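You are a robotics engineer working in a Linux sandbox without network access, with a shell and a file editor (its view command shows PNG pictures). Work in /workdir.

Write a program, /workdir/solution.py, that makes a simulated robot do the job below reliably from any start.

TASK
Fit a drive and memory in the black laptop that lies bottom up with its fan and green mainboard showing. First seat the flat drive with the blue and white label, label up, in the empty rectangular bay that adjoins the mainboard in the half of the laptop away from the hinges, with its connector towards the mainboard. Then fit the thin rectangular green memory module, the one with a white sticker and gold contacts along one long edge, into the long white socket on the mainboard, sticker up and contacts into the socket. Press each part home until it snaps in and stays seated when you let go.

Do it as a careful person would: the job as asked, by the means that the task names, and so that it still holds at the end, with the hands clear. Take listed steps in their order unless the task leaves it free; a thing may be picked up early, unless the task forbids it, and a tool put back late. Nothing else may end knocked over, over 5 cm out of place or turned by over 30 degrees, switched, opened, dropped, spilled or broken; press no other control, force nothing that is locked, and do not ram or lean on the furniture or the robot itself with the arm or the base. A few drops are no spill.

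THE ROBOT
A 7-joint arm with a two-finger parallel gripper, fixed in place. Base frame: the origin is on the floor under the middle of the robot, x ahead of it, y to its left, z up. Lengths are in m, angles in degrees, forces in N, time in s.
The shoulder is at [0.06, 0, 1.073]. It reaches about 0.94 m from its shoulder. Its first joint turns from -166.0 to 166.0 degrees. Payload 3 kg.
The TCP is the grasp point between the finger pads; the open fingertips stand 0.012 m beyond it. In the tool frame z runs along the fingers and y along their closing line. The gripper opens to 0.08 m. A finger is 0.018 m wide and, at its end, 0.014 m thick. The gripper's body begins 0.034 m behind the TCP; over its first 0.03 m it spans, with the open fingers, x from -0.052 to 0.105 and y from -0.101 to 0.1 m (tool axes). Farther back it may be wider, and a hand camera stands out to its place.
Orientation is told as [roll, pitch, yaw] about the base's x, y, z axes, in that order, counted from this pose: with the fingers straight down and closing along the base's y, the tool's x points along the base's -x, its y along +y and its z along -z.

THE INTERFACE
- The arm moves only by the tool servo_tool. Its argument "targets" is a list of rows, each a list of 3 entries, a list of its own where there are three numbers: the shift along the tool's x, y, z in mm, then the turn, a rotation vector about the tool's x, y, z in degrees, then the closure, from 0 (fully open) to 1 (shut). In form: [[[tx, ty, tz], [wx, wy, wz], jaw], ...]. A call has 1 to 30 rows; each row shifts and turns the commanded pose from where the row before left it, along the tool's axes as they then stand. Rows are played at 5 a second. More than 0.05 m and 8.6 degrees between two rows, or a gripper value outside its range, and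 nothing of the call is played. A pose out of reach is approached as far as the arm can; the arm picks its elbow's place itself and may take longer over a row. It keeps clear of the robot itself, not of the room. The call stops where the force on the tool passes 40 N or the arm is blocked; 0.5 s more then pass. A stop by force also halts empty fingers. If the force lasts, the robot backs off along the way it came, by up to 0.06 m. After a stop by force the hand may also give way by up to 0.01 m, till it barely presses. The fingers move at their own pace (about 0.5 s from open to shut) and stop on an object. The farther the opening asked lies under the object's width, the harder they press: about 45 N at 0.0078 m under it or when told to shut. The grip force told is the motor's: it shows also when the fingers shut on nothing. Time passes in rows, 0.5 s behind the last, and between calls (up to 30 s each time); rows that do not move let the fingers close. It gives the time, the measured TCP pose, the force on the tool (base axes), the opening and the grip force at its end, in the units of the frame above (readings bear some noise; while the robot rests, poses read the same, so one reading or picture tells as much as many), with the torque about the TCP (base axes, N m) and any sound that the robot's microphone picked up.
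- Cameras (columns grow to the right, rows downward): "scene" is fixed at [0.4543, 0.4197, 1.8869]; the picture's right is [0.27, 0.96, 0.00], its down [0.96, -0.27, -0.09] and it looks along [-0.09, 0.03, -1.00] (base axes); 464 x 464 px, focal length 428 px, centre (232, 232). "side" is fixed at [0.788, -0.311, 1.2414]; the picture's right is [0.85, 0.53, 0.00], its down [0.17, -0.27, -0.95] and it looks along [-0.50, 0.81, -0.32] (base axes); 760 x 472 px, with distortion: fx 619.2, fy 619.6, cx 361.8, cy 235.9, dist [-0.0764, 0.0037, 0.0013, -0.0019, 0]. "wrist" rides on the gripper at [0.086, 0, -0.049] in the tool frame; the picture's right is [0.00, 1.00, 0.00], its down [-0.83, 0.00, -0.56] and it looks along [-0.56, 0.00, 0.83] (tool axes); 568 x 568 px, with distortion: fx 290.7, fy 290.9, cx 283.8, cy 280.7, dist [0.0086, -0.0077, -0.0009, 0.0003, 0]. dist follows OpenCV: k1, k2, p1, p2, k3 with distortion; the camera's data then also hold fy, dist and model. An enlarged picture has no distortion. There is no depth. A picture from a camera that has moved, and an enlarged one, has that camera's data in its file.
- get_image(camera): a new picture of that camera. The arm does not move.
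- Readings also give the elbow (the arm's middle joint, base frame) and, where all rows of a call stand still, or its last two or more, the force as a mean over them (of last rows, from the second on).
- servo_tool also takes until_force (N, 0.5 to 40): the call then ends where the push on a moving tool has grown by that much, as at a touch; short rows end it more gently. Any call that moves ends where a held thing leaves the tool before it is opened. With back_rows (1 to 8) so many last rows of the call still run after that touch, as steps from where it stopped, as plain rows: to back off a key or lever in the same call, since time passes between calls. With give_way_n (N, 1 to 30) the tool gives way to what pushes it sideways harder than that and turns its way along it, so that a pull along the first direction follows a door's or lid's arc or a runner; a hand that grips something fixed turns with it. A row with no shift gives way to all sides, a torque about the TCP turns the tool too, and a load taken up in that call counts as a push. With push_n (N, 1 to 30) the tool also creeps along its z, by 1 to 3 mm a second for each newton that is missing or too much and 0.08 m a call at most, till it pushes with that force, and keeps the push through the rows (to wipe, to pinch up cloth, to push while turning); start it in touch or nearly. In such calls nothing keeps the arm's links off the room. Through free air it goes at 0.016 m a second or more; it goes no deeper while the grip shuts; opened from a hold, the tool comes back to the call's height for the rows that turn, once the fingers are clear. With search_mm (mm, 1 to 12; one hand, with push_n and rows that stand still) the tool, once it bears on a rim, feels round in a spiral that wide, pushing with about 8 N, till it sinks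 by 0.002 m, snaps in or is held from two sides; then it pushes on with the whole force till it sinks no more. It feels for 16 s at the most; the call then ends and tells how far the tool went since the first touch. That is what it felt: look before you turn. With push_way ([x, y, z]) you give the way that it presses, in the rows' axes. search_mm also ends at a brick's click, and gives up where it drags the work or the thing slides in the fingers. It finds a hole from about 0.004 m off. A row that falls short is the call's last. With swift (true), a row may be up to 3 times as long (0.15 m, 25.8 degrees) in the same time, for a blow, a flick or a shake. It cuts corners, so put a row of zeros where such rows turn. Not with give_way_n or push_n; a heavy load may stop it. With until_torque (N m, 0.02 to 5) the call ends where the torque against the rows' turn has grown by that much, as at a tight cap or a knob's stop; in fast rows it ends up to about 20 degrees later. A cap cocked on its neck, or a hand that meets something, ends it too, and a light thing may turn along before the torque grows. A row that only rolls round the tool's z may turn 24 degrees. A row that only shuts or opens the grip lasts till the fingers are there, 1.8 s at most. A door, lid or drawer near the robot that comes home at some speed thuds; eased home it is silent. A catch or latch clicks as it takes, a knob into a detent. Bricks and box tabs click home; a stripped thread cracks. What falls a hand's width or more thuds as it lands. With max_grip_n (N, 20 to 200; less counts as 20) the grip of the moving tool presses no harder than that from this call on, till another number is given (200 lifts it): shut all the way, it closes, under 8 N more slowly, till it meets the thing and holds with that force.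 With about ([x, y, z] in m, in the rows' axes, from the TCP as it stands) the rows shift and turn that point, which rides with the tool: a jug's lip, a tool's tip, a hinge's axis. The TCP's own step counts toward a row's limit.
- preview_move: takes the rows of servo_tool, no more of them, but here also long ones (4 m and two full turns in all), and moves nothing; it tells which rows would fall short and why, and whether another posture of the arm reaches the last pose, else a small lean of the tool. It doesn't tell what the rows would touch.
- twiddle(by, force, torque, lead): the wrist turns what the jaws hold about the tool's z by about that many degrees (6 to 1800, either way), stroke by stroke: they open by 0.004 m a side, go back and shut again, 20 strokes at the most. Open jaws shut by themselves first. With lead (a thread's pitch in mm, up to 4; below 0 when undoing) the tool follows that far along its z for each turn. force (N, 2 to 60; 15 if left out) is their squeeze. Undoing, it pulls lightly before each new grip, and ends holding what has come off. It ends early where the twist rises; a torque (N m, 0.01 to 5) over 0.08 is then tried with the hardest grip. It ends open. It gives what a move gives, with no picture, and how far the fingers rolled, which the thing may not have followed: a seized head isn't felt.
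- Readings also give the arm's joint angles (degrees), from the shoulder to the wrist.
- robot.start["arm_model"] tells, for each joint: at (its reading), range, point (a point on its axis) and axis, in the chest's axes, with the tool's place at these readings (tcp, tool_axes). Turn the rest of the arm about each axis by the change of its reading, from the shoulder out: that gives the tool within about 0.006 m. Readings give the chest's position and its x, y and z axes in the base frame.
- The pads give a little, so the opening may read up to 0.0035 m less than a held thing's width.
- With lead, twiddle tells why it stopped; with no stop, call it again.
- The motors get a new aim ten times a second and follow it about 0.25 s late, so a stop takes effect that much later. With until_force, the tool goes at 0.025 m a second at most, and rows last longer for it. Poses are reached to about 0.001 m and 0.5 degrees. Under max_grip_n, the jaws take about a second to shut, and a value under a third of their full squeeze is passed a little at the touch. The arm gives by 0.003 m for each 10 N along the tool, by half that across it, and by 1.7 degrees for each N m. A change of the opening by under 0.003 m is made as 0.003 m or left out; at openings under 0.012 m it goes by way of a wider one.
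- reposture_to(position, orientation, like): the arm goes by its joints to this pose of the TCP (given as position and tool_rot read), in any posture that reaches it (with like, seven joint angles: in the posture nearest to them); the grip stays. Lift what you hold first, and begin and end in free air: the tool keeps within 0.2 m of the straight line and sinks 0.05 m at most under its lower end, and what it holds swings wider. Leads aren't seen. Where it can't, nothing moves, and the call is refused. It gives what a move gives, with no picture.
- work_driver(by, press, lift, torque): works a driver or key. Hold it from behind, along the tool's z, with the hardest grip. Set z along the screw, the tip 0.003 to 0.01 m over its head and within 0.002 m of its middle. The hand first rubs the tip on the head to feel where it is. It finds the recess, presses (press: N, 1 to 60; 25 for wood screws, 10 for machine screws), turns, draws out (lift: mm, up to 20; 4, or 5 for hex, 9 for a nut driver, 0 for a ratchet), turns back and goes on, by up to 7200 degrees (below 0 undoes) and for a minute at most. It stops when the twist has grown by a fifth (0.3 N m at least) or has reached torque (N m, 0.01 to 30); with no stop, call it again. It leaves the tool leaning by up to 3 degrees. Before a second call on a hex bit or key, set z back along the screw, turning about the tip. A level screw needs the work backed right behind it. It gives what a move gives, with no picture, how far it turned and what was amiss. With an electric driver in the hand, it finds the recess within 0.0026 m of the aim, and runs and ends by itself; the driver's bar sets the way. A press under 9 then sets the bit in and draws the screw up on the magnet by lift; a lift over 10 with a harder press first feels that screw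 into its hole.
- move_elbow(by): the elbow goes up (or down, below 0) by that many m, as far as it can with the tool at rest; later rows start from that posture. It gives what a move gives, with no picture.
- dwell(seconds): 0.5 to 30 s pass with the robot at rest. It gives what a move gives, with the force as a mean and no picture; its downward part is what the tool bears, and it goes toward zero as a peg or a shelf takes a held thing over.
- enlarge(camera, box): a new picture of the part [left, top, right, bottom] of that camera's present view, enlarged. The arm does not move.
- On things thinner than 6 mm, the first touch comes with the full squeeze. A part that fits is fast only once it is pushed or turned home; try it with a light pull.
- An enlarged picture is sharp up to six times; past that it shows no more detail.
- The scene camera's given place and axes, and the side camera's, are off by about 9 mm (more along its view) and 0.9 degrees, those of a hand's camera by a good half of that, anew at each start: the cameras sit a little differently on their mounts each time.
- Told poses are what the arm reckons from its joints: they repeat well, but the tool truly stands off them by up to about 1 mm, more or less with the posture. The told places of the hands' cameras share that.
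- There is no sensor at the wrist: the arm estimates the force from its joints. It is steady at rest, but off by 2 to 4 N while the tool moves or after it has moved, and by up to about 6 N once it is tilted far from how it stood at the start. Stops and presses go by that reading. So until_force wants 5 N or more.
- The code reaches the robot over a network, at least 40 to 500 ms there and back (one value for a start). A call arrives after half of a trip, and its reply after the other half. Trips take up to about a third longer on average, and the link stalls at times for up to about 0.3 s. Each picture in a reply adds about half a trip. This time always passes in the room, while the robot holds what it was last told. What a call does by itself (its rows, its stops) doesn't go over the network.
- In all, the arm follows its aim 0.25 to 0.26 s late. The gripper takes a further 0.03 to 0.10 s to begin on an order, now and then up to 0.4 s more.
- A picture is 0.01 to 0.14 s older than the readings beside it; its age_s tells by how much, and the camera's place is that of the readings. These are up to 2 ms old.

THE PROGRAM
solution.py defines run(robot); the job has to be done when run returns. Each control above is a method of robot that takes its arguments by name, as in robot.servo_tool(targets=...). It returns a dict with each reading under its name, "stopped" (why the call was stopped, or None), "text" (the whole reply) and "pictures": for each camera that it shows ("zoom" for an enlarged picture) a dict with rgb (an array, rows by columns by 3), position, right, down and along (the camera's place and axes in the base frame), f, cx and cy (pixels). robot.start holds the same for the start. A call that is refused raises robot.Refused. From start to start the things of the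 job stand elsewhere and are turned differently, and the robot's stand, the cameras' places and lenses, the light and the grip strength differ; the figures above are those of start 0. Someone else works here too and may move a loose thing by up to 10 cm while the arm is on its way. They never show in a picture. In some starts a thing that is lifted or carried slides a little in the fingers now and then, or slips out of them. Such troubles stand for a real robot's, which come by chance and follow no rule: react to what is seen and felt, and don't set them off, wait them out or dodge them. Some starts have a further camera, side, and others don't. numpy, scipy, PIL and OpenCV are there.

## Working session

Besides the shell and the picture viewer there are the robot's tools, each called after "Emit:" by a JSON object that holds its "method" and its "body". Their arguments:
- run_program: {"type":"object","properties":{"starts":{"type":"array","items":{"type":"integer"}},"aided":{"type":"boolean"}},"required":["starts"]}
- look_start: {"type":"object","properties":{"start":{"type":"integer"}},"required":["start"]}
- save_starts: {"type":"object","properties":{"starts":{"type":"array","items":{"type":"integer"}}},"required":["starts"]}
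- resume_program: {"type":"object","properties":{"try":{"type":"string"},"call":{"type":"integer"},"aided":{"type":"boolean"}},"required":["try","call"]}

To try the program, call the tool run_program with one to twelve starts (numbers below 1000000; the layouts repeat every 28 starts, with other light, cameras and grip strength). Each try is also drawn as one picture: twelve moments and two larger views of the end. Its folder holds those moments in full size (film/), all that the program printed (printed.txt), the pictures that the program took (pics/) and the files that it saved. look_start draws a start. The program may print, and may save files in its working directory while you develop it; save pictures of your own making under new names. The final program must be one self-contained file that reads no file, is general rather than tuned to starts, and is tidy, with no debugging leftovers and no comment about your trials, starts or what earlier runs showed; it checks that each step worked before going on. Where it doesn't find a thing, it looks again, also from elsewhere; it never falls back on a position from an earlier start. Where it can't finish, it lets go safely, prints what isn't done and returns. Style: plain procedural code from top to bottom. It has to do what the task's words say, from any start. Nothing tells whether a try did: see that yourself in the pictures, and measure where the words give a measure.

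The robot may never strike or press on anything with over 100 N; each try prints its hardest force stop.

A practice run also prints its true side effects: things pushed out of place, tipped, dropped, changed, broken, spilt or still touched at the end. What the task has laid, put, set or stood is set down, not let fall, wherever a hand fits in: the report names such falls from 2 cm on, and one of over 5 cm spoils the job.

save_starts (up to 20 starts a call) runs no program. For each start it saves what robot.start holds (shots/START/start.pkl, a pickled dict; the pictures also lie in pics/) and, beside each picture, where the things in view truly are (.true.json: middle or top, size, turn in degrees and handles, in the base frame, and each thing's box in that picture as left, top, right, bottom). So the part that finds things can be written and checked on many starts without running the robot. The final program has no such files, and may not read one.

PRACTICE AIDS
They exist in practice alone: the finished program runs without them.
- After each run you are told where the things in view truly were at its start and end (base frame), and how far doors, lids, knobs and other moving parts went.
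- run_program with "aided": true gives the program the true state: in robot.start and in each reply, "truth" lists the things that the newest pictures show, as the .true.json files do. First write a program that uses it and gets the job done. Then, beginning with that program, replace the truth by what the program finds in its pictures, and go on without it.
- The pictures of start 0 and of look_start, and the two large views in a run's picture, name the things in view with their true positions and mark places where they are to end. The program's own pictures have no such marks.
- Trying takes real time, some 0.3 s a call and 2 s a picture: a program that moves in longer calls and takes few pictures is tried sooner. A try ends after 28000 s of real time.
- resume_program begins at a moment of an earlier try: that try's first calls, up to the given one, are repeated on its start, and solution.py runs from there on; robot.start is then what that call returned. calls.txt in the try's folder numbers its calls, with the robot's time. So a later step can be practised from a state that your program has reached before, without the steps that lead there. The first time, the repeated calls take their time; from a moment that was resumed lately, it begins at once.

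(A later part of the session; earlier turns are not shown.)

View /workdir/sheet038_137.png

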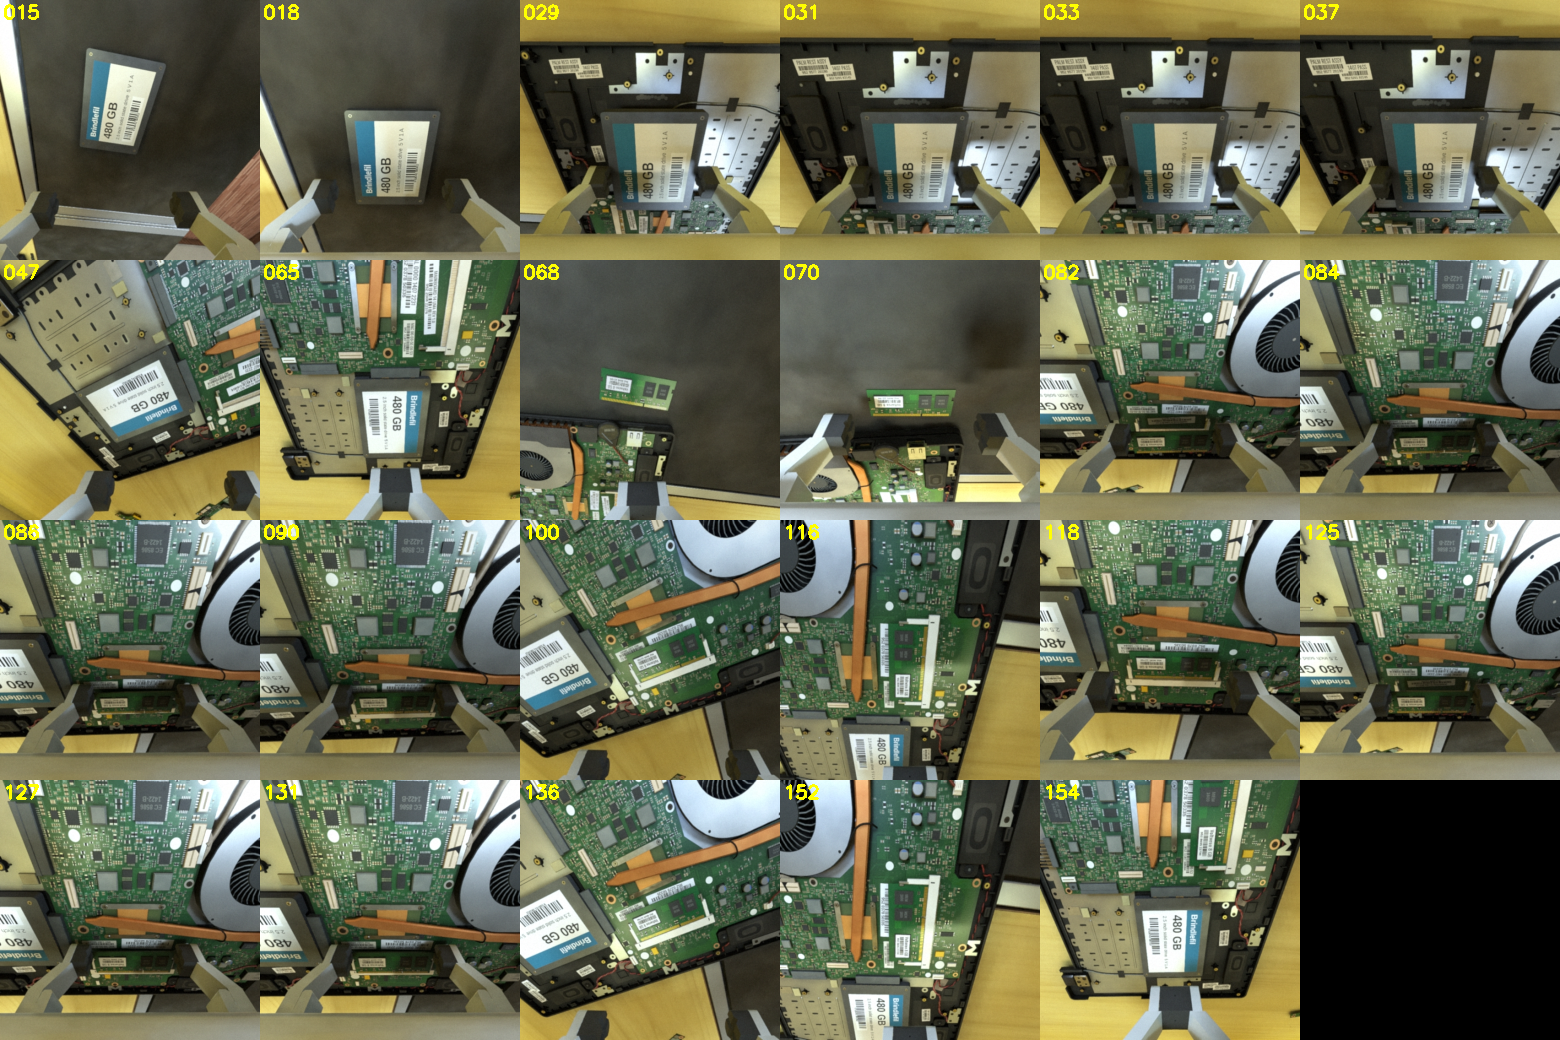

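View /workdir/sheet038_132.png

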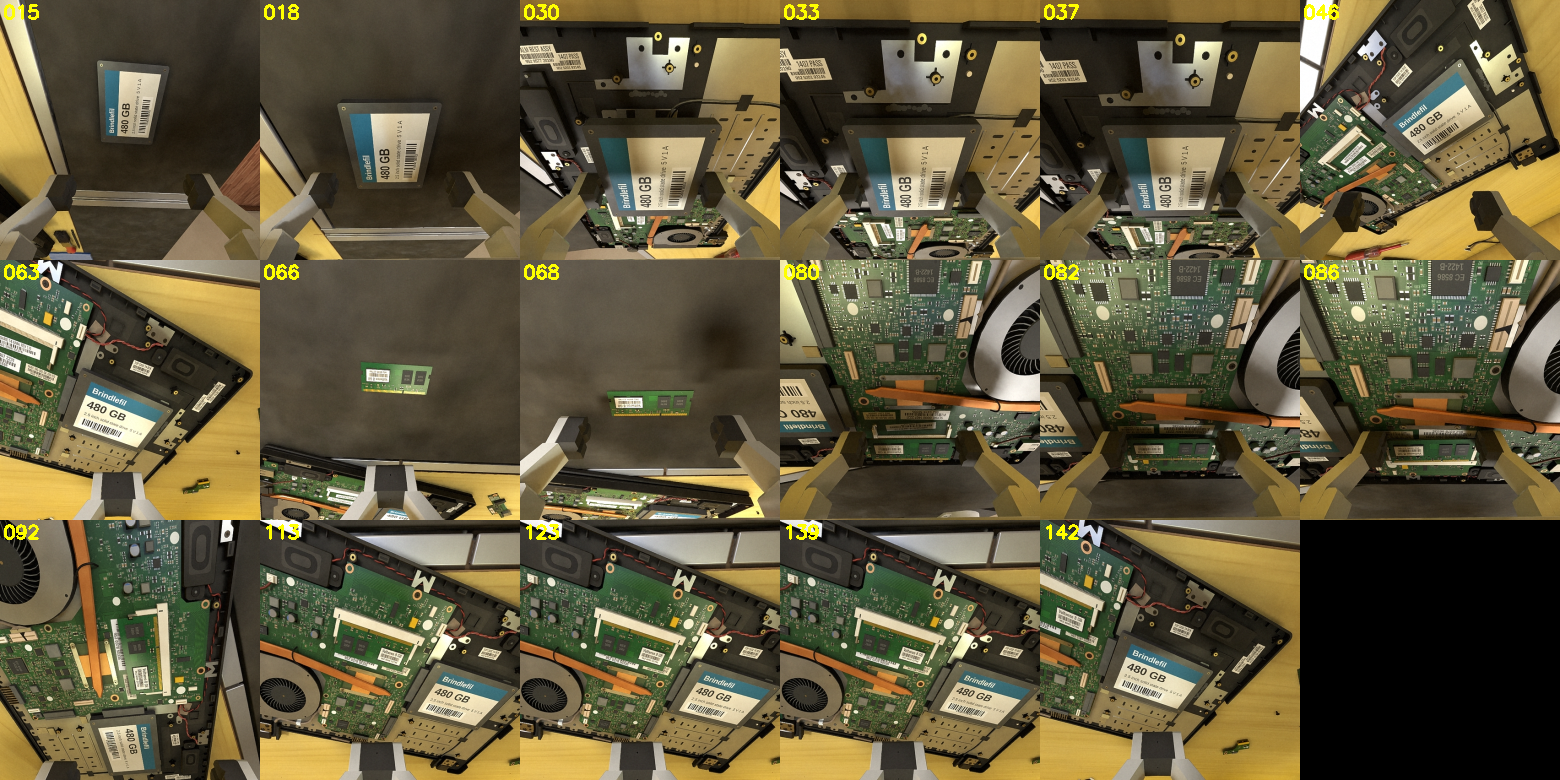

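View /workdir/sheet038_134.png

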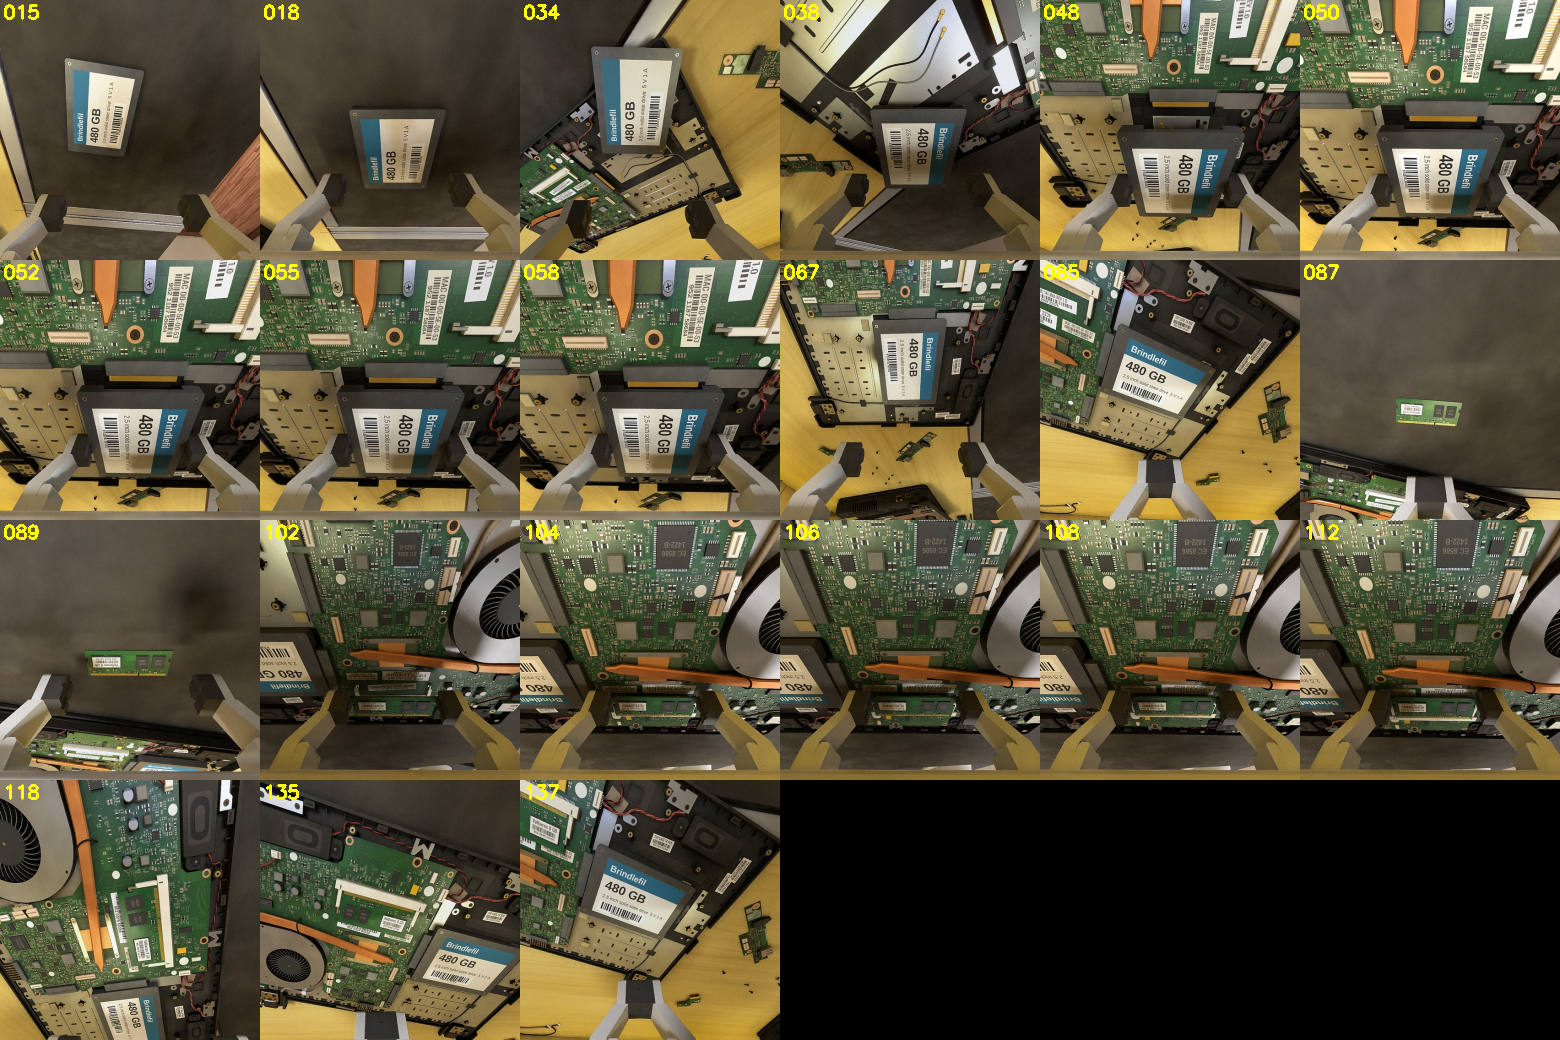

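View /workdir/sheet038_141.png

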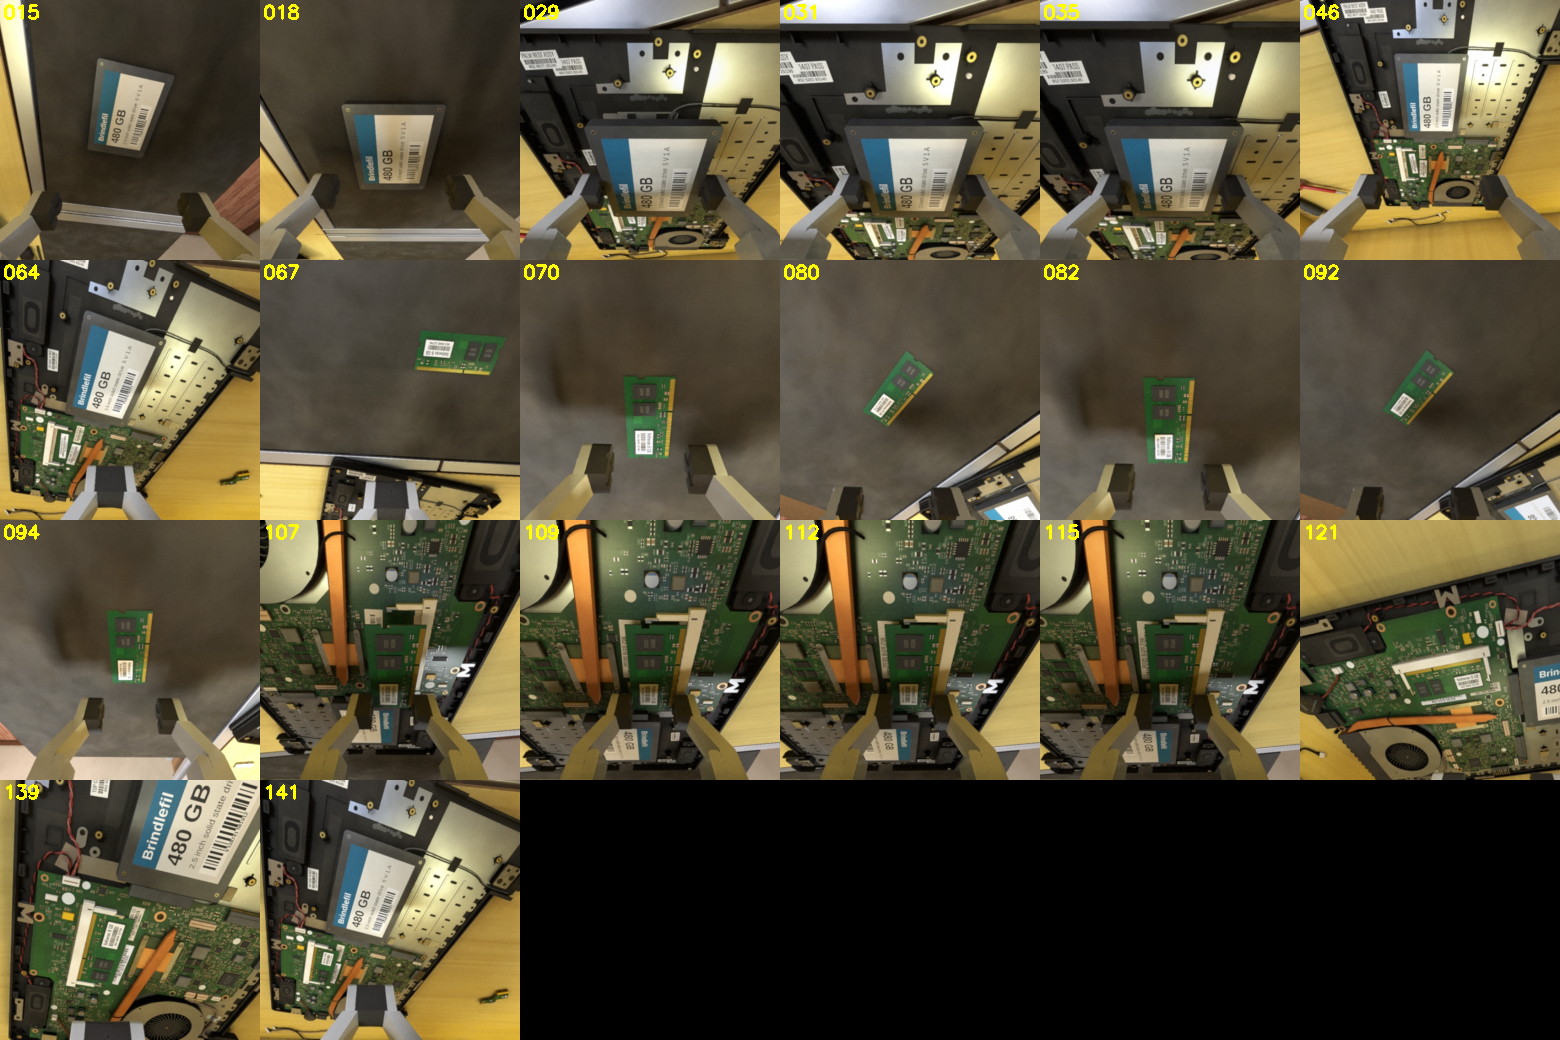

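View /workdir/sheet038_135.png

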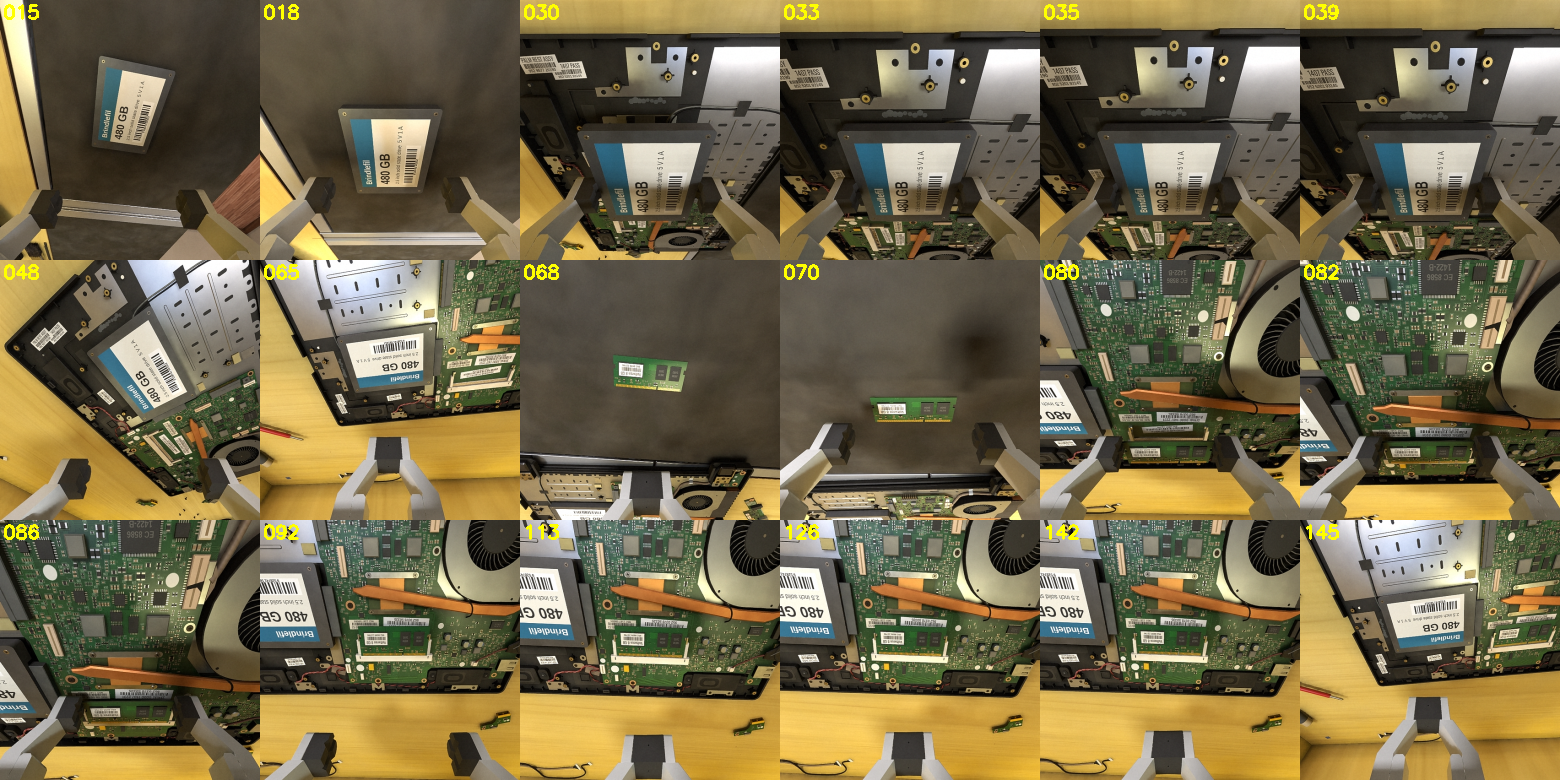

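```bash
cd /workdir && sed -n 50,88p runs/038_start141/calls.txt | awk '{d=$2-p; p=$2; printf "%s %s %.1f | ", $1,$4,d}'; echo; python3 - <<'E'
import cv2,glob,numpy as np
ims=[]
for s in range(130,142):
    fs=sorted(f for f in glob.glob(f'runs/038_start{s}/pics/*zoom.png'))
    im=cv2.resize(cv2.imread(fs[-2]),(390,390),interpolation=cv2.INTER_AREA)
    cv2.putText(im,str(s),(3,22),0,0.8,(0,255,255),2); ims.append(im)
cv2.imwrite('ends038.png',np.vstack([np.hstack(ims[i:i+4]) for i in range(0,12,4)]))
E
cmp solution.py runs/038_start141/solution.py && echo same; grep -nE "open\(|truth|imwrite|pickle|import os" solution.py
```

```text
50 enlarge 98.4 | 51 servo_tool 3.1 | 52 enlarge 0.1 | 53 servo_tool 6.2 | 54 enlarge 0.1 | 55 servo_tool 2.1 | 56 servo_tool 1.2 | 57 servo_tool 2.3 | 58 servo_tool 1.5 | 59 servo_tool 1.2 | 60 servo_tool 2.4 | 61 servo_tool 3.2 | 62 enlarge 0.1 | 63 servo_tool 3.3 | 64 enlarge 0.1 | 65 servo_tool 2.2 | 66 servo_tool 1.2 | 67 servo_tool 2.3 | 68 servo_tool 1.5 | 69 servo_tool 1.2 | 70 servo_tool 2.4 | 71 servo_tool 3.2 | 72 enlarge 0.1 | 73 servo_tool 2.9 | 74 enlarge 0.1 | 75 servo_tool 2.1 | 76 servo_tool 1.2 | 77 servo_tool 2.6 | 78 servo_tool 1.9 | 79 servo_tool 1.1 | 80 servo_tool 1.5 | 81 servo_tool 2.1 | 82 servo_tool 6.7 | 83 servo_tool 5.2 | 84 enlarge 0.1 | 85 servo_tool 2.4 | 86 enlarge 0.1 | 87 servo_tool 1.7 | 88 enlarge 0.1 | 
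same
```

View /workdir/ends038.png

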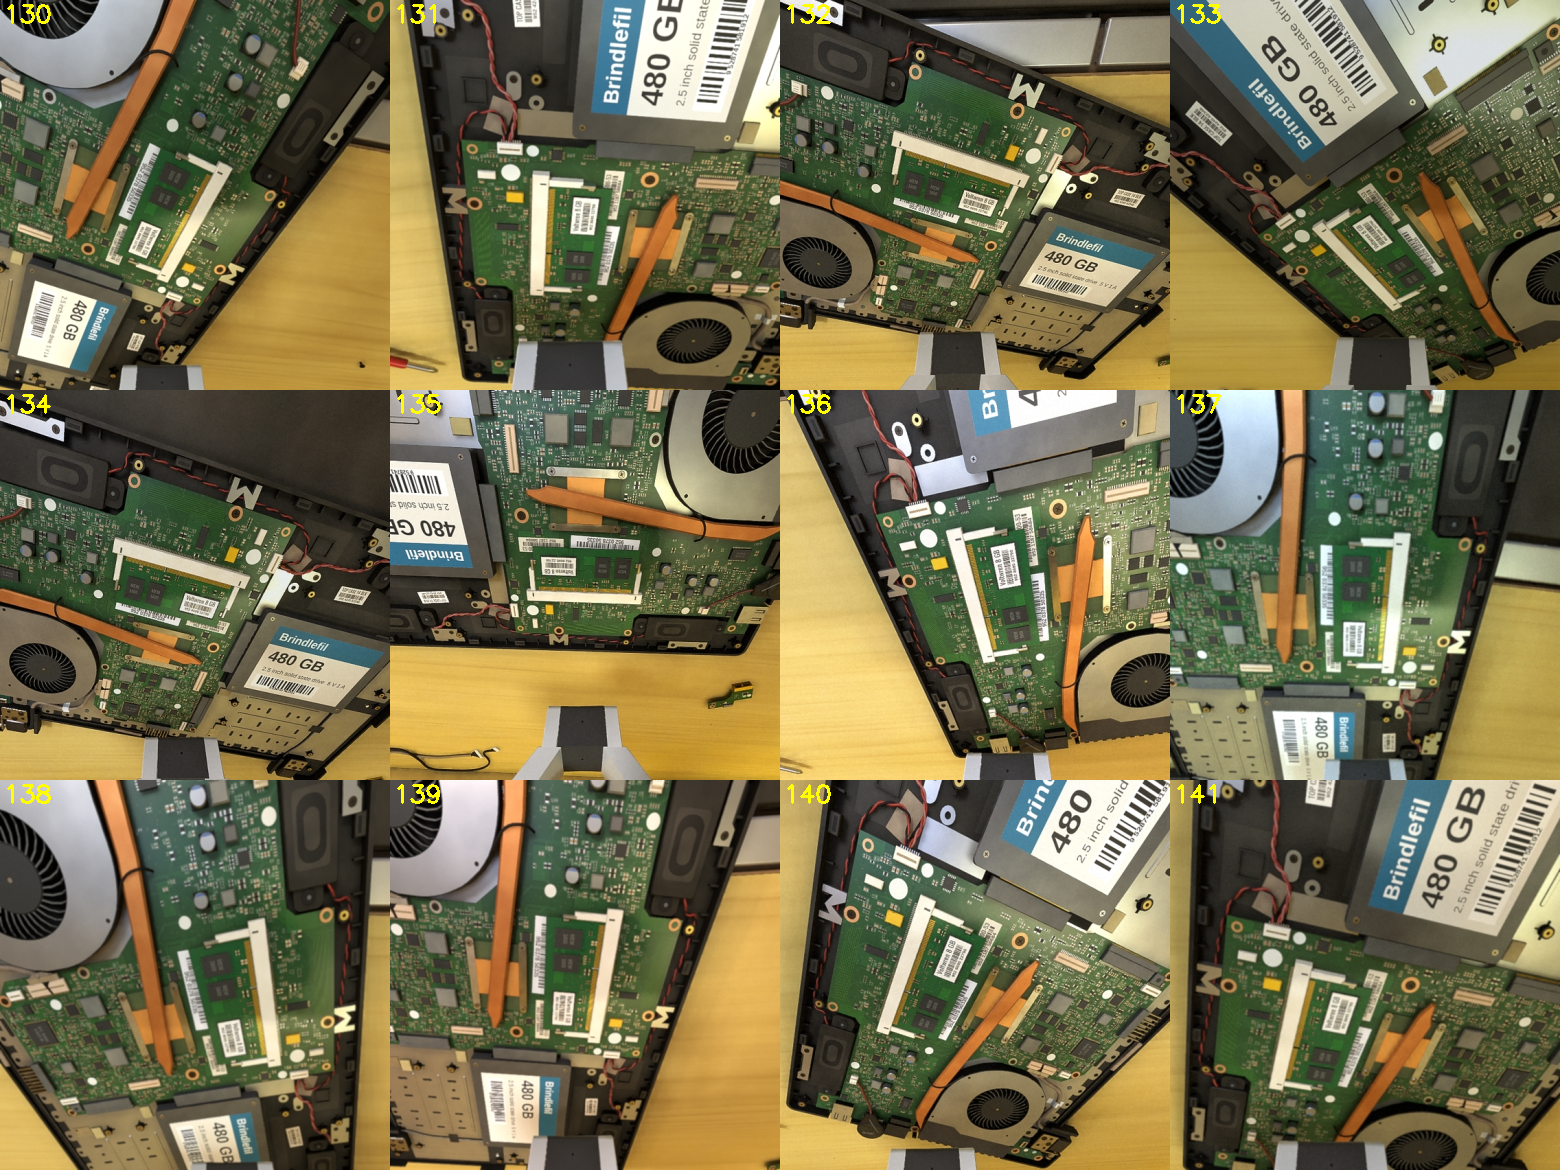

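```bash
cd /workdir && mkdir -p old/v038 && cp solution.py src/*.py old/v038/ && cat mk.sh mkr.sh; cat src/dbg.py
```

```text
#!/bin/bash
cd /workdir; cat src/a_vision.py src/b_motion.py src/c_task.py src/dbg.py "$@" > solution.py
#!/bin/bash
# mkr.sh run call files...
cd /workdir; r=$1; n=$2; shift; shift
./mk.sh "$@"; python3 -c "print('BLOB =', repr(open('runs/$r/state$n.pkl','rb').read())); print('CALL = $n')" >> solution.py


import pickle
np.set_printoptions(precision=2, suppress=True, linewidth=200)
_out = open('log.txt', 'w', buffering=1)
def log(*a):
    print(*[round(float(x), 2) if isinstance(x, float) else x for x in a], file=_out)
class Spy:
    def __init__(s, robot):
        s.r = robot; s.start = robot.start; s.Refused = robot.Refused; s.n = 0
    def __getattr__(s, name):
        def call(**kw):
            r = getattr(s.r, name)(**kw); s.n += 1
            if 'position' in r:
                extra = {k: v for k, v in r.items() if not k.startswith('stopped') and k not in ('stopped', 'text', 't', 'position', 'tool_rot', 'wrist_force', 'ft_torque', 'gripper_width', 'gripper_force', 'joint angles', 'elbow', "joints allow a turn about the tool's z of", 'chest position', 'chest axes', 'truth', 'pictures', 'mean force')}
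                L = frame(np.r_[places['laptop'][:2, 3], 800], heading(places['laptop']))
                p = apply(inverse(L), np.array(r['position']) * 1000); F = np.array(r['wrist_force']) @ L[:3, :3]
                st = r['stopped'] or ''
                log(' #%d t%.0f' % (s.n, r['t']), p.round(1), r['tool_rot'], 'F', F.round(1), 'w%.1f g%.0f q4 %.0f q7 %.0f' % (r['gripper_width'] * 1000, r['gripper_force'], r['joint angles'][3], r['joint angles'][6]), 'touch' if 'as much as was asked' in st else st and 'STOP ' + st, extra or '')
            elif 'heard' in r: log(' #%d heard in picture' % s.n, r['heard'])
            return r
        return call
def keep(tag):
    d = {k: v for k, v in state.items() if k not in ('robot', 'view', 'reading')}
    d['reading'] = {k: v for k, v in state['reading'].items() if k != 'pictures'}
    d['lens'] = dict(d['lens'], rgb=np.zeros((d['lens']['rgb'].shape[0], 1), np.uint8))
    pickle.dump((d, places), open('state%d.pkl' % state['robot'].n, 'wb'))
def restore(robot):
    d, p = pickle.loads(BLOB); state.update(d); places.update(p); state.update(robot=Spy(robot)); state['robot'].n = CALL
def _wrap(name, keeps=False):
    f = globals()[name]
    def g(*a, **k):
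        if keeps: keep(name)
        log('>', name, *[x['name'] for x in a if isinstance(x, dict)], '@%d' % state['robot'].n)
        r = f(*a, **k)
        if r is False: log('<', name, 'FALSE')
        return r
    globals()[name] = g
for _n in ('grasp', 'carry', 'glide', 'nudge', 'shove', 'straighten', 'press', 'fit', 'locate'): _wrap(_n, True)
for _n in ('calibrate', 'let_go', 'put_back'): _wrap(_n)
_measure, _recognise, _choose, _qs = measure, recognise, choose_grip, []
def measure(*a):
    r = _measure(*a); _qs.append(r[1]); return r
def recognise(view, model, guess, doubt):
    _qs.clear(); r = _recognise(view, model, guess, doubt); n = state['robot'].n
    q = max(_qs[1::2]); tag = 'see %s #%d q%.2f n%d' % (model['name'][:6], n, q, len(_qs) // 2)
    pickle.dump((dict(view, rgb=view['rgb'].astype(np.uint8)), model['name'], guess, doubt, r), open('view%d_%s.pkl' % (n, model['name'][:3]), 'wb'))
    if r is None: log(tag, 'NONE', untwist(guess))
    elif model is LAPTOP: log(tag, untwist(inverse(guess) @ r))
    else: log(tag, untwist(inverse(places['laptop'] @ frame(model['seat'])) @ r), 'z %.1f' % r[2, 3], 'moved %.1f' % np.linalg.norm((r - guess)[:3, 3]))
    return r
_offset, _last = offset, [None]
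def offset(part, place):
    r = _offset(part, place)
    if _last[0] != str(r): log('  offset', place, r); _last[0] = str(r)
    return r
def choose_grip(part, failed):
    e, g = _choose(part, failed); a, b = places[part['name']] @ g, places['laptop'] @ frame(part['landing']) @ g
    log('grip', e, 'yaw %.0f lean %.0f wt %.0f %.0f stretch %.0f %.0f' % (heading(g), lean(g), wrist_turn(a), wrist_turn(b), stretch(a), stretch(b)), 'bench %.1f' % state['bench'])
    return e, g
_run = run
def run(robot):
    _run(Spy(robot))
```

```bash
cd /workdir && ./mk.sh
```

```text
(no output)
```

Emit:
{"method": "run_program", "body": {"starts": [141,137], "aided": true}}

```text
start 141: the program ran to its end; ended at 220 s after 115 calls; force stops 0; side effects: none; picture: runs/039_start141/film.png
truly, at the start (base frame, m): opened laptop middle [0.57, 0.585, 0.814], turned -148.0 degrees; 480 GB drive middle [0.148, 0.601, 0.803], turned -45.0 degrees; 8 GB memory module middle [0.318, 0.389, 0.801], turned -45.0 degrees
truly, at the end (base frame, m): opened laptop middle [0.57, 0.586, 0.814], turned -148.0 degrees; 480 GB drive middle [0.517, 0.529, 0.815], turned -148.0 degrees; black aerial lead middle [0.486, 0.534, 0.811]; grey aerial lead middle [0.487, 0.528, 0.811]; laptop lid middle [0.574, 0.578, 0.803], turned to -0.0 degrees (shut 0.0, open 135.0); 8 GB memory module middle [0.626, 0.563, 0.816], turned -148.0 degrees; cooling fan middle [0.647, 0.672, 0.814], turned to 0.0 degrees (shut 0.0, open 360.0); clock battery plug middle [0.715, 0.586, 0.816], turned -148.0 degrees; clock battery lead middle [0.719, 0.603, 0.818]; clock battery middle [0.737, 0.628, 0.819], turned -148.0 degrees; wireless card middle [0.643, 0.363, 0.801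], turned -33.0 degrees; small screw middle [0.394, 0.771, 0.802], turned 85.0 degrees; power jack board middle [0.474, 0.81, 0.803], turned -113.0 degrees; usb board middle [0.338, 0.728, 0.803], turned 174.0 degrees; wide mainboard plug middle [0.78, 0.717, 0.801], turned -29.0 degrees; brown cloth-wrapped lead middle [0.836, 0.674, 0.802]
truly, parts that move: laptop lid turns from 0 (shut) to 135 (open) degrees: -0 at the start, -0 to -0 on the way, -0 at the end; cooling fan turns from 0 (shut) to 360 (open) degrees: -0 at the start, -0 to -0 on the way, 0 at the end; middle top drawer slides from 0 (shut) to 340 (open) mm: 0 at the start, 0 to 0 on the way, 0 at the end; right top drawer slides from 0 (shut) to 340 (open) mm: 0 at the start, 0 to 0 on the way, 0 at the end
Done: the drive and the memory module have snapped in and stay seated.

start 137: the program ran to its end; ended at 292 s after 152 calls; force stops 0; side effects: none; picture: runs/039_start137/film.png
truly, at the start (base frame, m): opened laptop middle [0.542, 0.531, 0.814], turned 50.0 degrees; clock battery middle [0.397, 0.439, 0.819], turned 50.0 degrees; clock battery lead middle [0.406, 0.468, 0.818]; 8 GB memory module middle [0.354, 0.424, 0.801], turned -45.0 degrees; cooling fan middle [0.496, 0.424, 0.814], turned to -0.0 degrees (shut 0.0, open 360.0); laptop lid middle [0.536, 0.537, 0.803], turned to -0.0 degrees (shut 0.0, open 135.0); 480 GB drive middle [0.184, 0.636, 0.803], turned -45.0 degrees; black aerial lead middle [0.606, 0.607, 0.811]; grey aerial lead middle [0.604, 0.612, 0.811]
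truly, at the end (base frame, m): opened laptop middle [0.542, 0.531, 0.814], turned 50.0 degrees; 480 GB drive middle [0.574, 0.601, 0.815], turned 50.0 degrees; black aerial lead middle [0.606, 0.607, 0.811]; grey aerial lead middle [0.603, 0.612, 0.811]; laptop lid middle [0.535, 0.537, 0.803], turned to -0.0 degrees (shut 0.0, open 135.0); 8 GB memory module middle [0.481, 0.535, 0.816], turned 50.0 degrees; cooling fan middle [0.495, 0.425, 0.814], turned to -0.0 degrees (shut 0.0, open 360.0); clock battery middle [0.397, 0.439, 0.819], turned 50.0 degrees; wireless card middle [0.679, 0.399, 0.801], turned -33.0 degrees; small screw middle [0.429, 0.806, 0.802], turned 85.0 degrees; usb board middle [0.373, 0.763, 0.803], turned 174.0 degrees; power jack board middle [0.509, 0.845, 0.803], turned -113.0 degrees; wide mainboard plug middle [0.816, 0.753, 0.801], turned -29.0 degrees; brown cloth-wrapped lead middle [0.871, 0.709, 0.802]; red tester screwdriver middle [0.84, 0.433, 0.811], turned -78.0 degrees; black power lead middle [0.862, 0.741, 0.802]
truly, parts that move: cooling fan turns from 0 (shut) to 360 (open) degrees: -0 at the start, -0 to -0 on the way, -0 at the end; laptop lid turns from 0 (shut) to 135 (open) degrees: -0 at the start, -0 to -0 on the way, -0 at the end; middle top drawer slides from 0 (shut) to 340 (open) mm: 0 at the start, 0 to 0 on the way, 0 at the end; right top drawer slides from 0 (shut) to 340 (open) mm: 0 at the start, 0 to 0 on the way, 0 at the end
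Done: the drive and the memory module have snapped in and stay seated.
```

```bash
cd /workdir && awk '/> fit memory/{f=1} f' runs/039_start141/log.txt | head -62 | cut -c1-190; echo ======; awk '/> fit memory/{f=1} f' runs/039_start137/log.txt | grep -vE "^ #" | cut -c1-150; grep -n heard runs/039_start137/log.txt | cut -c1-200
```

```text
> fit memory module @52
> locate memory module @52
 #53 t102 [247.9  73.4  99. ] [0.1, -0.1, 48.7] F [0.6 0.4 0.4] w0.0 g30 q4 134 q7 3  
see memory #54 q0.96 n11 [353.55 -14.73 -14.34  -1.18  -1.06 103.31] z 799.5 moved 64.4
  offset seat [353.55 -14.73 -14.34  -0.2   -0.18 103.31]
> grasp memory module @54
grip (0, 0, 0, 30) yaw -0 lean 7 wt -146 122 stretch 379 687 bench 799.9
 #55 t108 [317.   35.3  37.9] [-0.1, 7.0, -44.7] F [1.  0.8 1.3] w38.0 g0 q4 144 q7 87  
see memory #56 q0.96 n1 [353.92 -14.79 -14.62   0.16  -0.34 103.17] z 799.2 moved 0.5
 #57 t110 [317.5  35.3  14.9] [-0.1, 7.0, -45.2] F [0.2 0.3 0.6] w38.0 g0 q4 144 q7 87  
 #58 t111 [318.1  36.1  16. ] [-0.1, 7.0, -45.2] F [ 0.6  0.7 -0.2] w38.0 g0 q4 144 q7 87  
 #59 t114 [317.8  36.3  13.4] [0.0, 7.0, -45.2] F [ 1.4 -0.   0.7] w38.0 g0 q4 144 q7 86 touch 
 #60 t115 [317.7  36.4  13.4] [0.0, 7.0, -45.2] F [1.1 0.8 1.2] w38.0 g0 q4 144 q7 86 touch 
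 #61 t116 [317.7  36.4  13.4] [-0.1, 7.0, -45.2] F [0.9 0.6 0.5] w38.0 g0 q4 144 q7 86  
< grasp FALSE
> locate memory module @61
 #62 t119 [317.6  36.6  61.9] [-0.1, 7.0, -45.2] F [0.3 0.8 0.6] w38.0 g0 q4 144 q7 88  
 #63 t122 [298.7  51.  100. ] [0.1, 0.1, -8.7] F [-0.2  0.7  0.3] w38.0 g0 q4 142 q7 63  
see memory #64 q0.96 n1 [353.53 -14.7  -14.13  -0.53  -1.08 103.1 ] z 799.7 moved 0.6
  offset seat [353.53 -14.7  -14.13  -0.2   -0.18 103.1 ]
> grasp memory module @64
grip (14, 0, 0, 30) yaw -0 lean 7 wt -145 122 stretch 377 673 bench 799.9
 #65 t125 [314.6  49.2  39.6] [-0.2, 6.9, -45.0] F [0.2 0.3 0. ] w38.0 g0 q4 144 q7 86  
see memory #66 q0.96 n1 [353.78 -14.79 -14.36   0.54  -0.03 103.16] z 799.5 moved 0.4
 #67 t128 [314.4  48.9  16.5] [-0.3, 6.9, -45.0] F [ 0.4 -0.3  1.1] w38.0 g0 q4 144 q7 85  
 #68 t129 [313.6  49.9  16.5] [0.2, 7.2, -45.0] F [ 0.7 -0.4  1.1] w38.0 g0 q4 144 q7 84  
 #69 t131 [314.   49.6  13.8] [0.2, 7.2, -45.0] F [0.2 0.5 1.3] w38.0 g0 q4 144 q7 84 touch 
 #70 t133 [313.9  49.6  13.8] [0.2, 7.2, -45.0] F [1.  0.8 4.3] w38.1 g1 q4 144 q7 84 touch 
 #71 t134 [313.8  49.6  13.8] [0.2, 7.2, -45.0] F [0.4 0.6 1.5] w38.0 g0 q4 144 q7 84  
< grasp FALSE
> locate memory module @71
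 #72 t137 [313.9  50.   61.7] [0.2, 7.2, -45.0] F [1.2 1.  0.7] w38.0 g0 q4 145 q7 86  
 #73 t140 [298.8  51.1  99.9] [0.0, 0.3, -8.9] F [1.3 0.7 0.1] w38.0 g0 q4 141 q7 63  
see memory #74 q0.96 n1 [353.68 -14.6  -14.    -0.21  -1.11 103.05] z 799.8 moved 0.4
  offset seat [353.68 -14.6  -14.    -0.2   -0.18 103.05]
> grasp memory module @74
grip (27, 0, 0, 30) yaw -0 lean 0 wt -143 121 stretch 379 685 bench 799.9
 #75 t143 [311.6  60.8  40. ] [0.0, -0.1, -45.3] F [ 0.  -0.1  1.8] w38.0 g0 q4 144 q7 100  
see memory #76 q0.96 n1 [353.88 -14.44 -14.47  -0.05  -0.71 103.16] z 799.4 moved 0.5
 #77 t145 [311.5  60.5  16.4] [0.0, -0.1, -45.3] F [-0.1 -0.1 -0.2] w38.0 g0 q4 144 q7 100  
 #78 t146 [312.3  61.5  16.3] [0.0, -0.1, -45.3] F [ 1.1 -0.1  0.1] w38.0 g0 q4 144 q7 100  
 #79 t149 [311.8  61.8  12.8] [0.0, -0.1, -45.3] F [0.9 1.1 1.5] w38.0 g0 q4 144 q7 100 touch 
 #80 t150 [311.5  61.8  12.8] [0.0, -0.1, -45.3] F [0.7 0.4 1.8] w38.0 g0 q4 144 q7 100 touch 
 #81 t152 [311.4  61.7  12.8] [0.0, -0.1, -45.3] F [0.3 0.1 1.4] w38.0 g0 q4 144 q7 100  
 #82 t153 [311.4  61.7  12.8] [0.0, -0.1, -44.8] F [0.8 0.5 0.8] w28.8 g38 q4 144 q7 100  
> carry memory module @82
 #83 t155 [311.4  61.6  48.7] [0.0, -0.1, -44.8] F [ 0.8 -0.6 -0.3] w28.8 g38 q4 145 q7 99  
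 #84 t162 [101.3  53.1  48.6] [-0.1, 0.0, 122.9] F [ 1.3 -0.7  0.5] w28.8 g38 q4 100 q7 -61  
 #85 t167 [-9.3 48.2 48.5] [0.1, 0.3, -148.1] F [0.3 0.8 0.8] w28.8 g38 q4 61 q7 -152  
see memory #86 q0.89 n1 [-0.49 -2.58 21.34 -0.9  -0.33 -0.15] z 836.6 moved 1.9
see laptop #86 q0.84 n7 [ 0.06 -0.6  -0.87  0.3  -0.15 -0.03]
  offset landing [-0.48 -1.16 20.86 -1.2  -0.18 -0.12]
 #87 t170 [-8.7 49.4 32. ] [1.2, 0.6, -148.1] F [0.4 0.2 0.4] w28.8 g38 q4 61 q7 -151  
see memory #88 q0.96 n1 [ 0.38 -0.86  5.18  0.19 -0.22 -0.14] z 819.8 moved 0.6
see laptop #88 q0.80 n7 [ 0.15 -0.03 -0.14  0.02  0.15  0.01]
  offset landing [ 0.18 -0.17  4.01  0.16 -0.36 -0.15]
 #89 t173 [-8.9 49.6 30.1] [1.2, 0.5, -148.1] F [0.5 0.8 0.1] w28.8 g37 q4 61 q7 -151 touch 
 #90 t175 [-9.3 49.5 30.1] [1.2, 0.5, -148.1] F [1.2 1.  1.8] w28.8 g38 q4 61 q7 -151 touch 
see memory #91 q0.96 n1 [ 0.07 -1.02  3.39 -0.02 -0.38 -0.19] z 817.9 moved 0.4
see laptop #91 q0.80 n7 [ 0.09 -0.16  0.03  0.03 -0.03 -0.01]
  offset landing [-0.02 -0.21  2.15 -0.05 -0.36 -0.18]
> let_go @91
======
> fit memory module @42
> locate memory module @42
see memory #44 q0.96 n2 [-166.91   28.96  -14.85   -1.37   -0.28  -95.13] z 800.0 moved 3.3
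  offset seat [-166.91   28.96  -14.85    0.05    0.05  -95.14]
> grasp memory module @44
grip (0, -16.5, 90, 67.6) yaw 90 lean 0 wt -55 45 stretch 416 595 bench 799.6
see memory #46 q0.96 n1 [-167.05   29.71  -14.89   -0.13   -0.57  -95.2 ] z 799.9 moved 0.8
> carry memory module @52
see memory #55 q0.79 n47 [-0.46 -0.03 20.77 -0.27 -1.24 -0.67] z 835.6 moved 0.9
see laptop #55 q0.86 n1 [-0.79  1.17 -0.23  0.18 -0.18 -0.05]
  offset landing [ 0.41 -0.48 19.76 -0.45 -1.06 -0.61]
see memory #57 q0.89 n1 [-0.56  0.35  5.42 -0.34 -0.79 -0.99] z 820.1 moved 0.3
see laptop #57 q0.95 n1 [ 0.04 -0.17  0.09 -0.09 -0.05  0.03]
  offset landing [-0.56  1.16  4.24 -0.25 -0.73 -1.01]
see memory #59 q0.85 n1 [-0.47 -0.46  5.19 -0.33  0.42  0.58] z 819.8 moved 0.2
see laptop #59 q0.95 n1 [-0.03  0.11  0.01 -0.03 -0.06 -0.02]
  offset landing [-0.43  0.05  4.04 -0.3   0.48  0.6 ]
see memory #62 q0.85 n16 [ 0.49 -0.62  4.38  0.14  0.12  0.51] z 819.0 moved 0.1
see laptop #62 q0.89 n1 [ 0.03 -0.35  0.03 -0.04 -0.04 -0.  ]
  offset landing [0.47 0.36 3.21 0.18 0.16 0.51]
> let_go @62
> locate memory module @65
see memory #67 q0.96 n1 [ 1.15  0.    1.32 -0.15 -1.3  -1.15] z 815.9 moved 3.2
see laptop #67 q0.94 n1 [ 0.99  0.19 -0.02  0.2   0.21  0.05]
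  offset seat [ 0.14 -0.1   1.03 -0.35 -1.51 -1.2 ]
> nudge memory module @67
> glide memory module @72
> locate memory module @76
see memory #79 q0.96 n1 [ 0.89 -0.02 -0.75 -0.91 -1.44 -0.14] z 814.1 moved 2.0
see laptop #79 q0.91 n1 [ 0.01 -0.35 -0.02 -0.24  0.31 -0.03]
  offset seat [ 0.78  0.26 -0.71 -0.67 -1.75 -0.12]
> nudge memory module @79
> glide memory module @84
> locate memory module @88
see memory #91 q0.96 n1 [ 0.61 -0.14 -0.45 -1.1  -1.63 -0.38] z 814.4 moved 0.7
see laptop #91 q0.92 n1 [-0.12 -0.11  0.05  0.06  0.01  0.01]
  offset seat [ 0.74 -0.01 -0.56 -1.16 -1.63 -0.39]
> nudge memory module @91
> glide memory module @96
> locate memory module @100
see memory #103 q0.96 n1 [ 0.77 -0.04 -0.68 -0.96 -1.74 -0.39] z 814.2 moved 0.8
see laptop #103 q0.92 n1 [-0.02  0.05  0.11 -0.06 -0.05 -0.02]
  offset seat [ 0.79 -0.11 -0.71 -0.9  -1.69 -0.37]
> nudge memory module @103
> glide memory module @108
> locate memory module @112
see memory #115 q0.96 n1 [ 0.74  0.06 -0.6  -0.26 -1.61 -0.11] z 814.4 moved 0.7
see laptop #115 q0.92 n1 [-0.01 -0.06 -0.08  0.03  0.03  0.01]
  offset seat [ 0.74  0.13 -0.56 -0.3  -1.64 -0.12]
> grasp memory module @115
grip (0, -16.5, 90, 67.6) yaw 90 lean 0 wt 45 45 stretch 590 596 bench 799.6
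see memory #117 q0.89 n1 [-0.78  0.32  1.09 -0.08 -0.81 -0.59] z 816.0 moved 2.3
> carry memory module @121
see memory #124 q0.89 n1 [-1.29  0.86 18.59  0.18 -0.27 -0.56] z 833.5 moved 0.8
see laptop #124 q0.92 n1 [-1.26  0.99  0.05  0.09 -0.38  0.01]
  offset landing [ 0.2   0.58 17.5   0.09  0.1  -0.57]
see memory #126 q0.83 n47 [-0.74 -0.19  4.34  0.17  0.27 -0.38] z 819.1 moved 0.1
see laptop #126 q0.93 n1 [ 0.04 -0.09  0.17 -0.11 -0.11  0.01]
  offset landing [-0.74  0.52  3.13  0.27  0.38 -0.38]
see memory #128 q0.89 n1 [ 0.16 -0.46  5.2   0.19 -0.13  0.14] z 820.0 moved 0.2
see laptop #128 q0.96 n1 [ 0.11 -0.05 -0.18  0.05  0.03  0.02]
  offset landing [ 0.06  0.27  4.12  0.14 -0.16  0.13]
see memory #131 q0.76 n47 [ 0.24 -0.48  2.64  1.19 -0.04  0.61] z 817.3 moved 0.4
see laptop #131 q0.83 n7 [ 0.13  0.13 -0.28 -0.04 -0.08 -0.03]
  offset landing [0.11 0.01 1.8  1.24 0.04 0.63]
> let_go @131
> locate memory module @134
see memory #136 q0.96 n1 [ 0.81 -0.07  0.95 -1.05 -0.37 -0.18] z 815.3 moved 2.2
see laptop #136 q0.93 n1 [ 0.74 -0.05 -0.05  0.24  0.26  0.08]
  offset seat [ 0.07  0.1   0.63 -1.29 -0.63 -0.26]
> press memory module @136
> locate memory module @146
see memory #149 q0.96 n1 [ 0.96 -0.16 -1.3  -0.37 -1.46 -0.06] z 813.4 moved 2.1
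see laptop #149 q0.92 n1 [ 0.04 -0.27  0.48 -0.24  0.25 -0.03]
  offset seat [ 0.83  0.04 -1.73 -0.13 -1.71 -0.03]
> locate drive @149
see drive #151 q0.97 n1 [-0.02 -0.83  0.33 -0.24 -0.16 -0.08] z 812.1 moved 0.3
see laptop #151 q0.92 n1 [ 0.06 -0.87 -0.29  0.07 -0.18  0.01]
  offset seat [-0.05  0.05  0.37 -0.31  0.01 -0.09]
60: #39 t92 [72.  17.3 31.7] [-0.1, -3.0, 49.2] F [-0.9  0.   2.9] w0.0 g23 q4 58 q7 3 touch {'heard': 'snap'}
224: #146 t282 [-37.4  47.8  29.1] [0.2, -0.2, 51.5] F [-7.  -0.9 17.6] w0.0 g23 q4 96 q7 6  {'heard': 'snap'}
```

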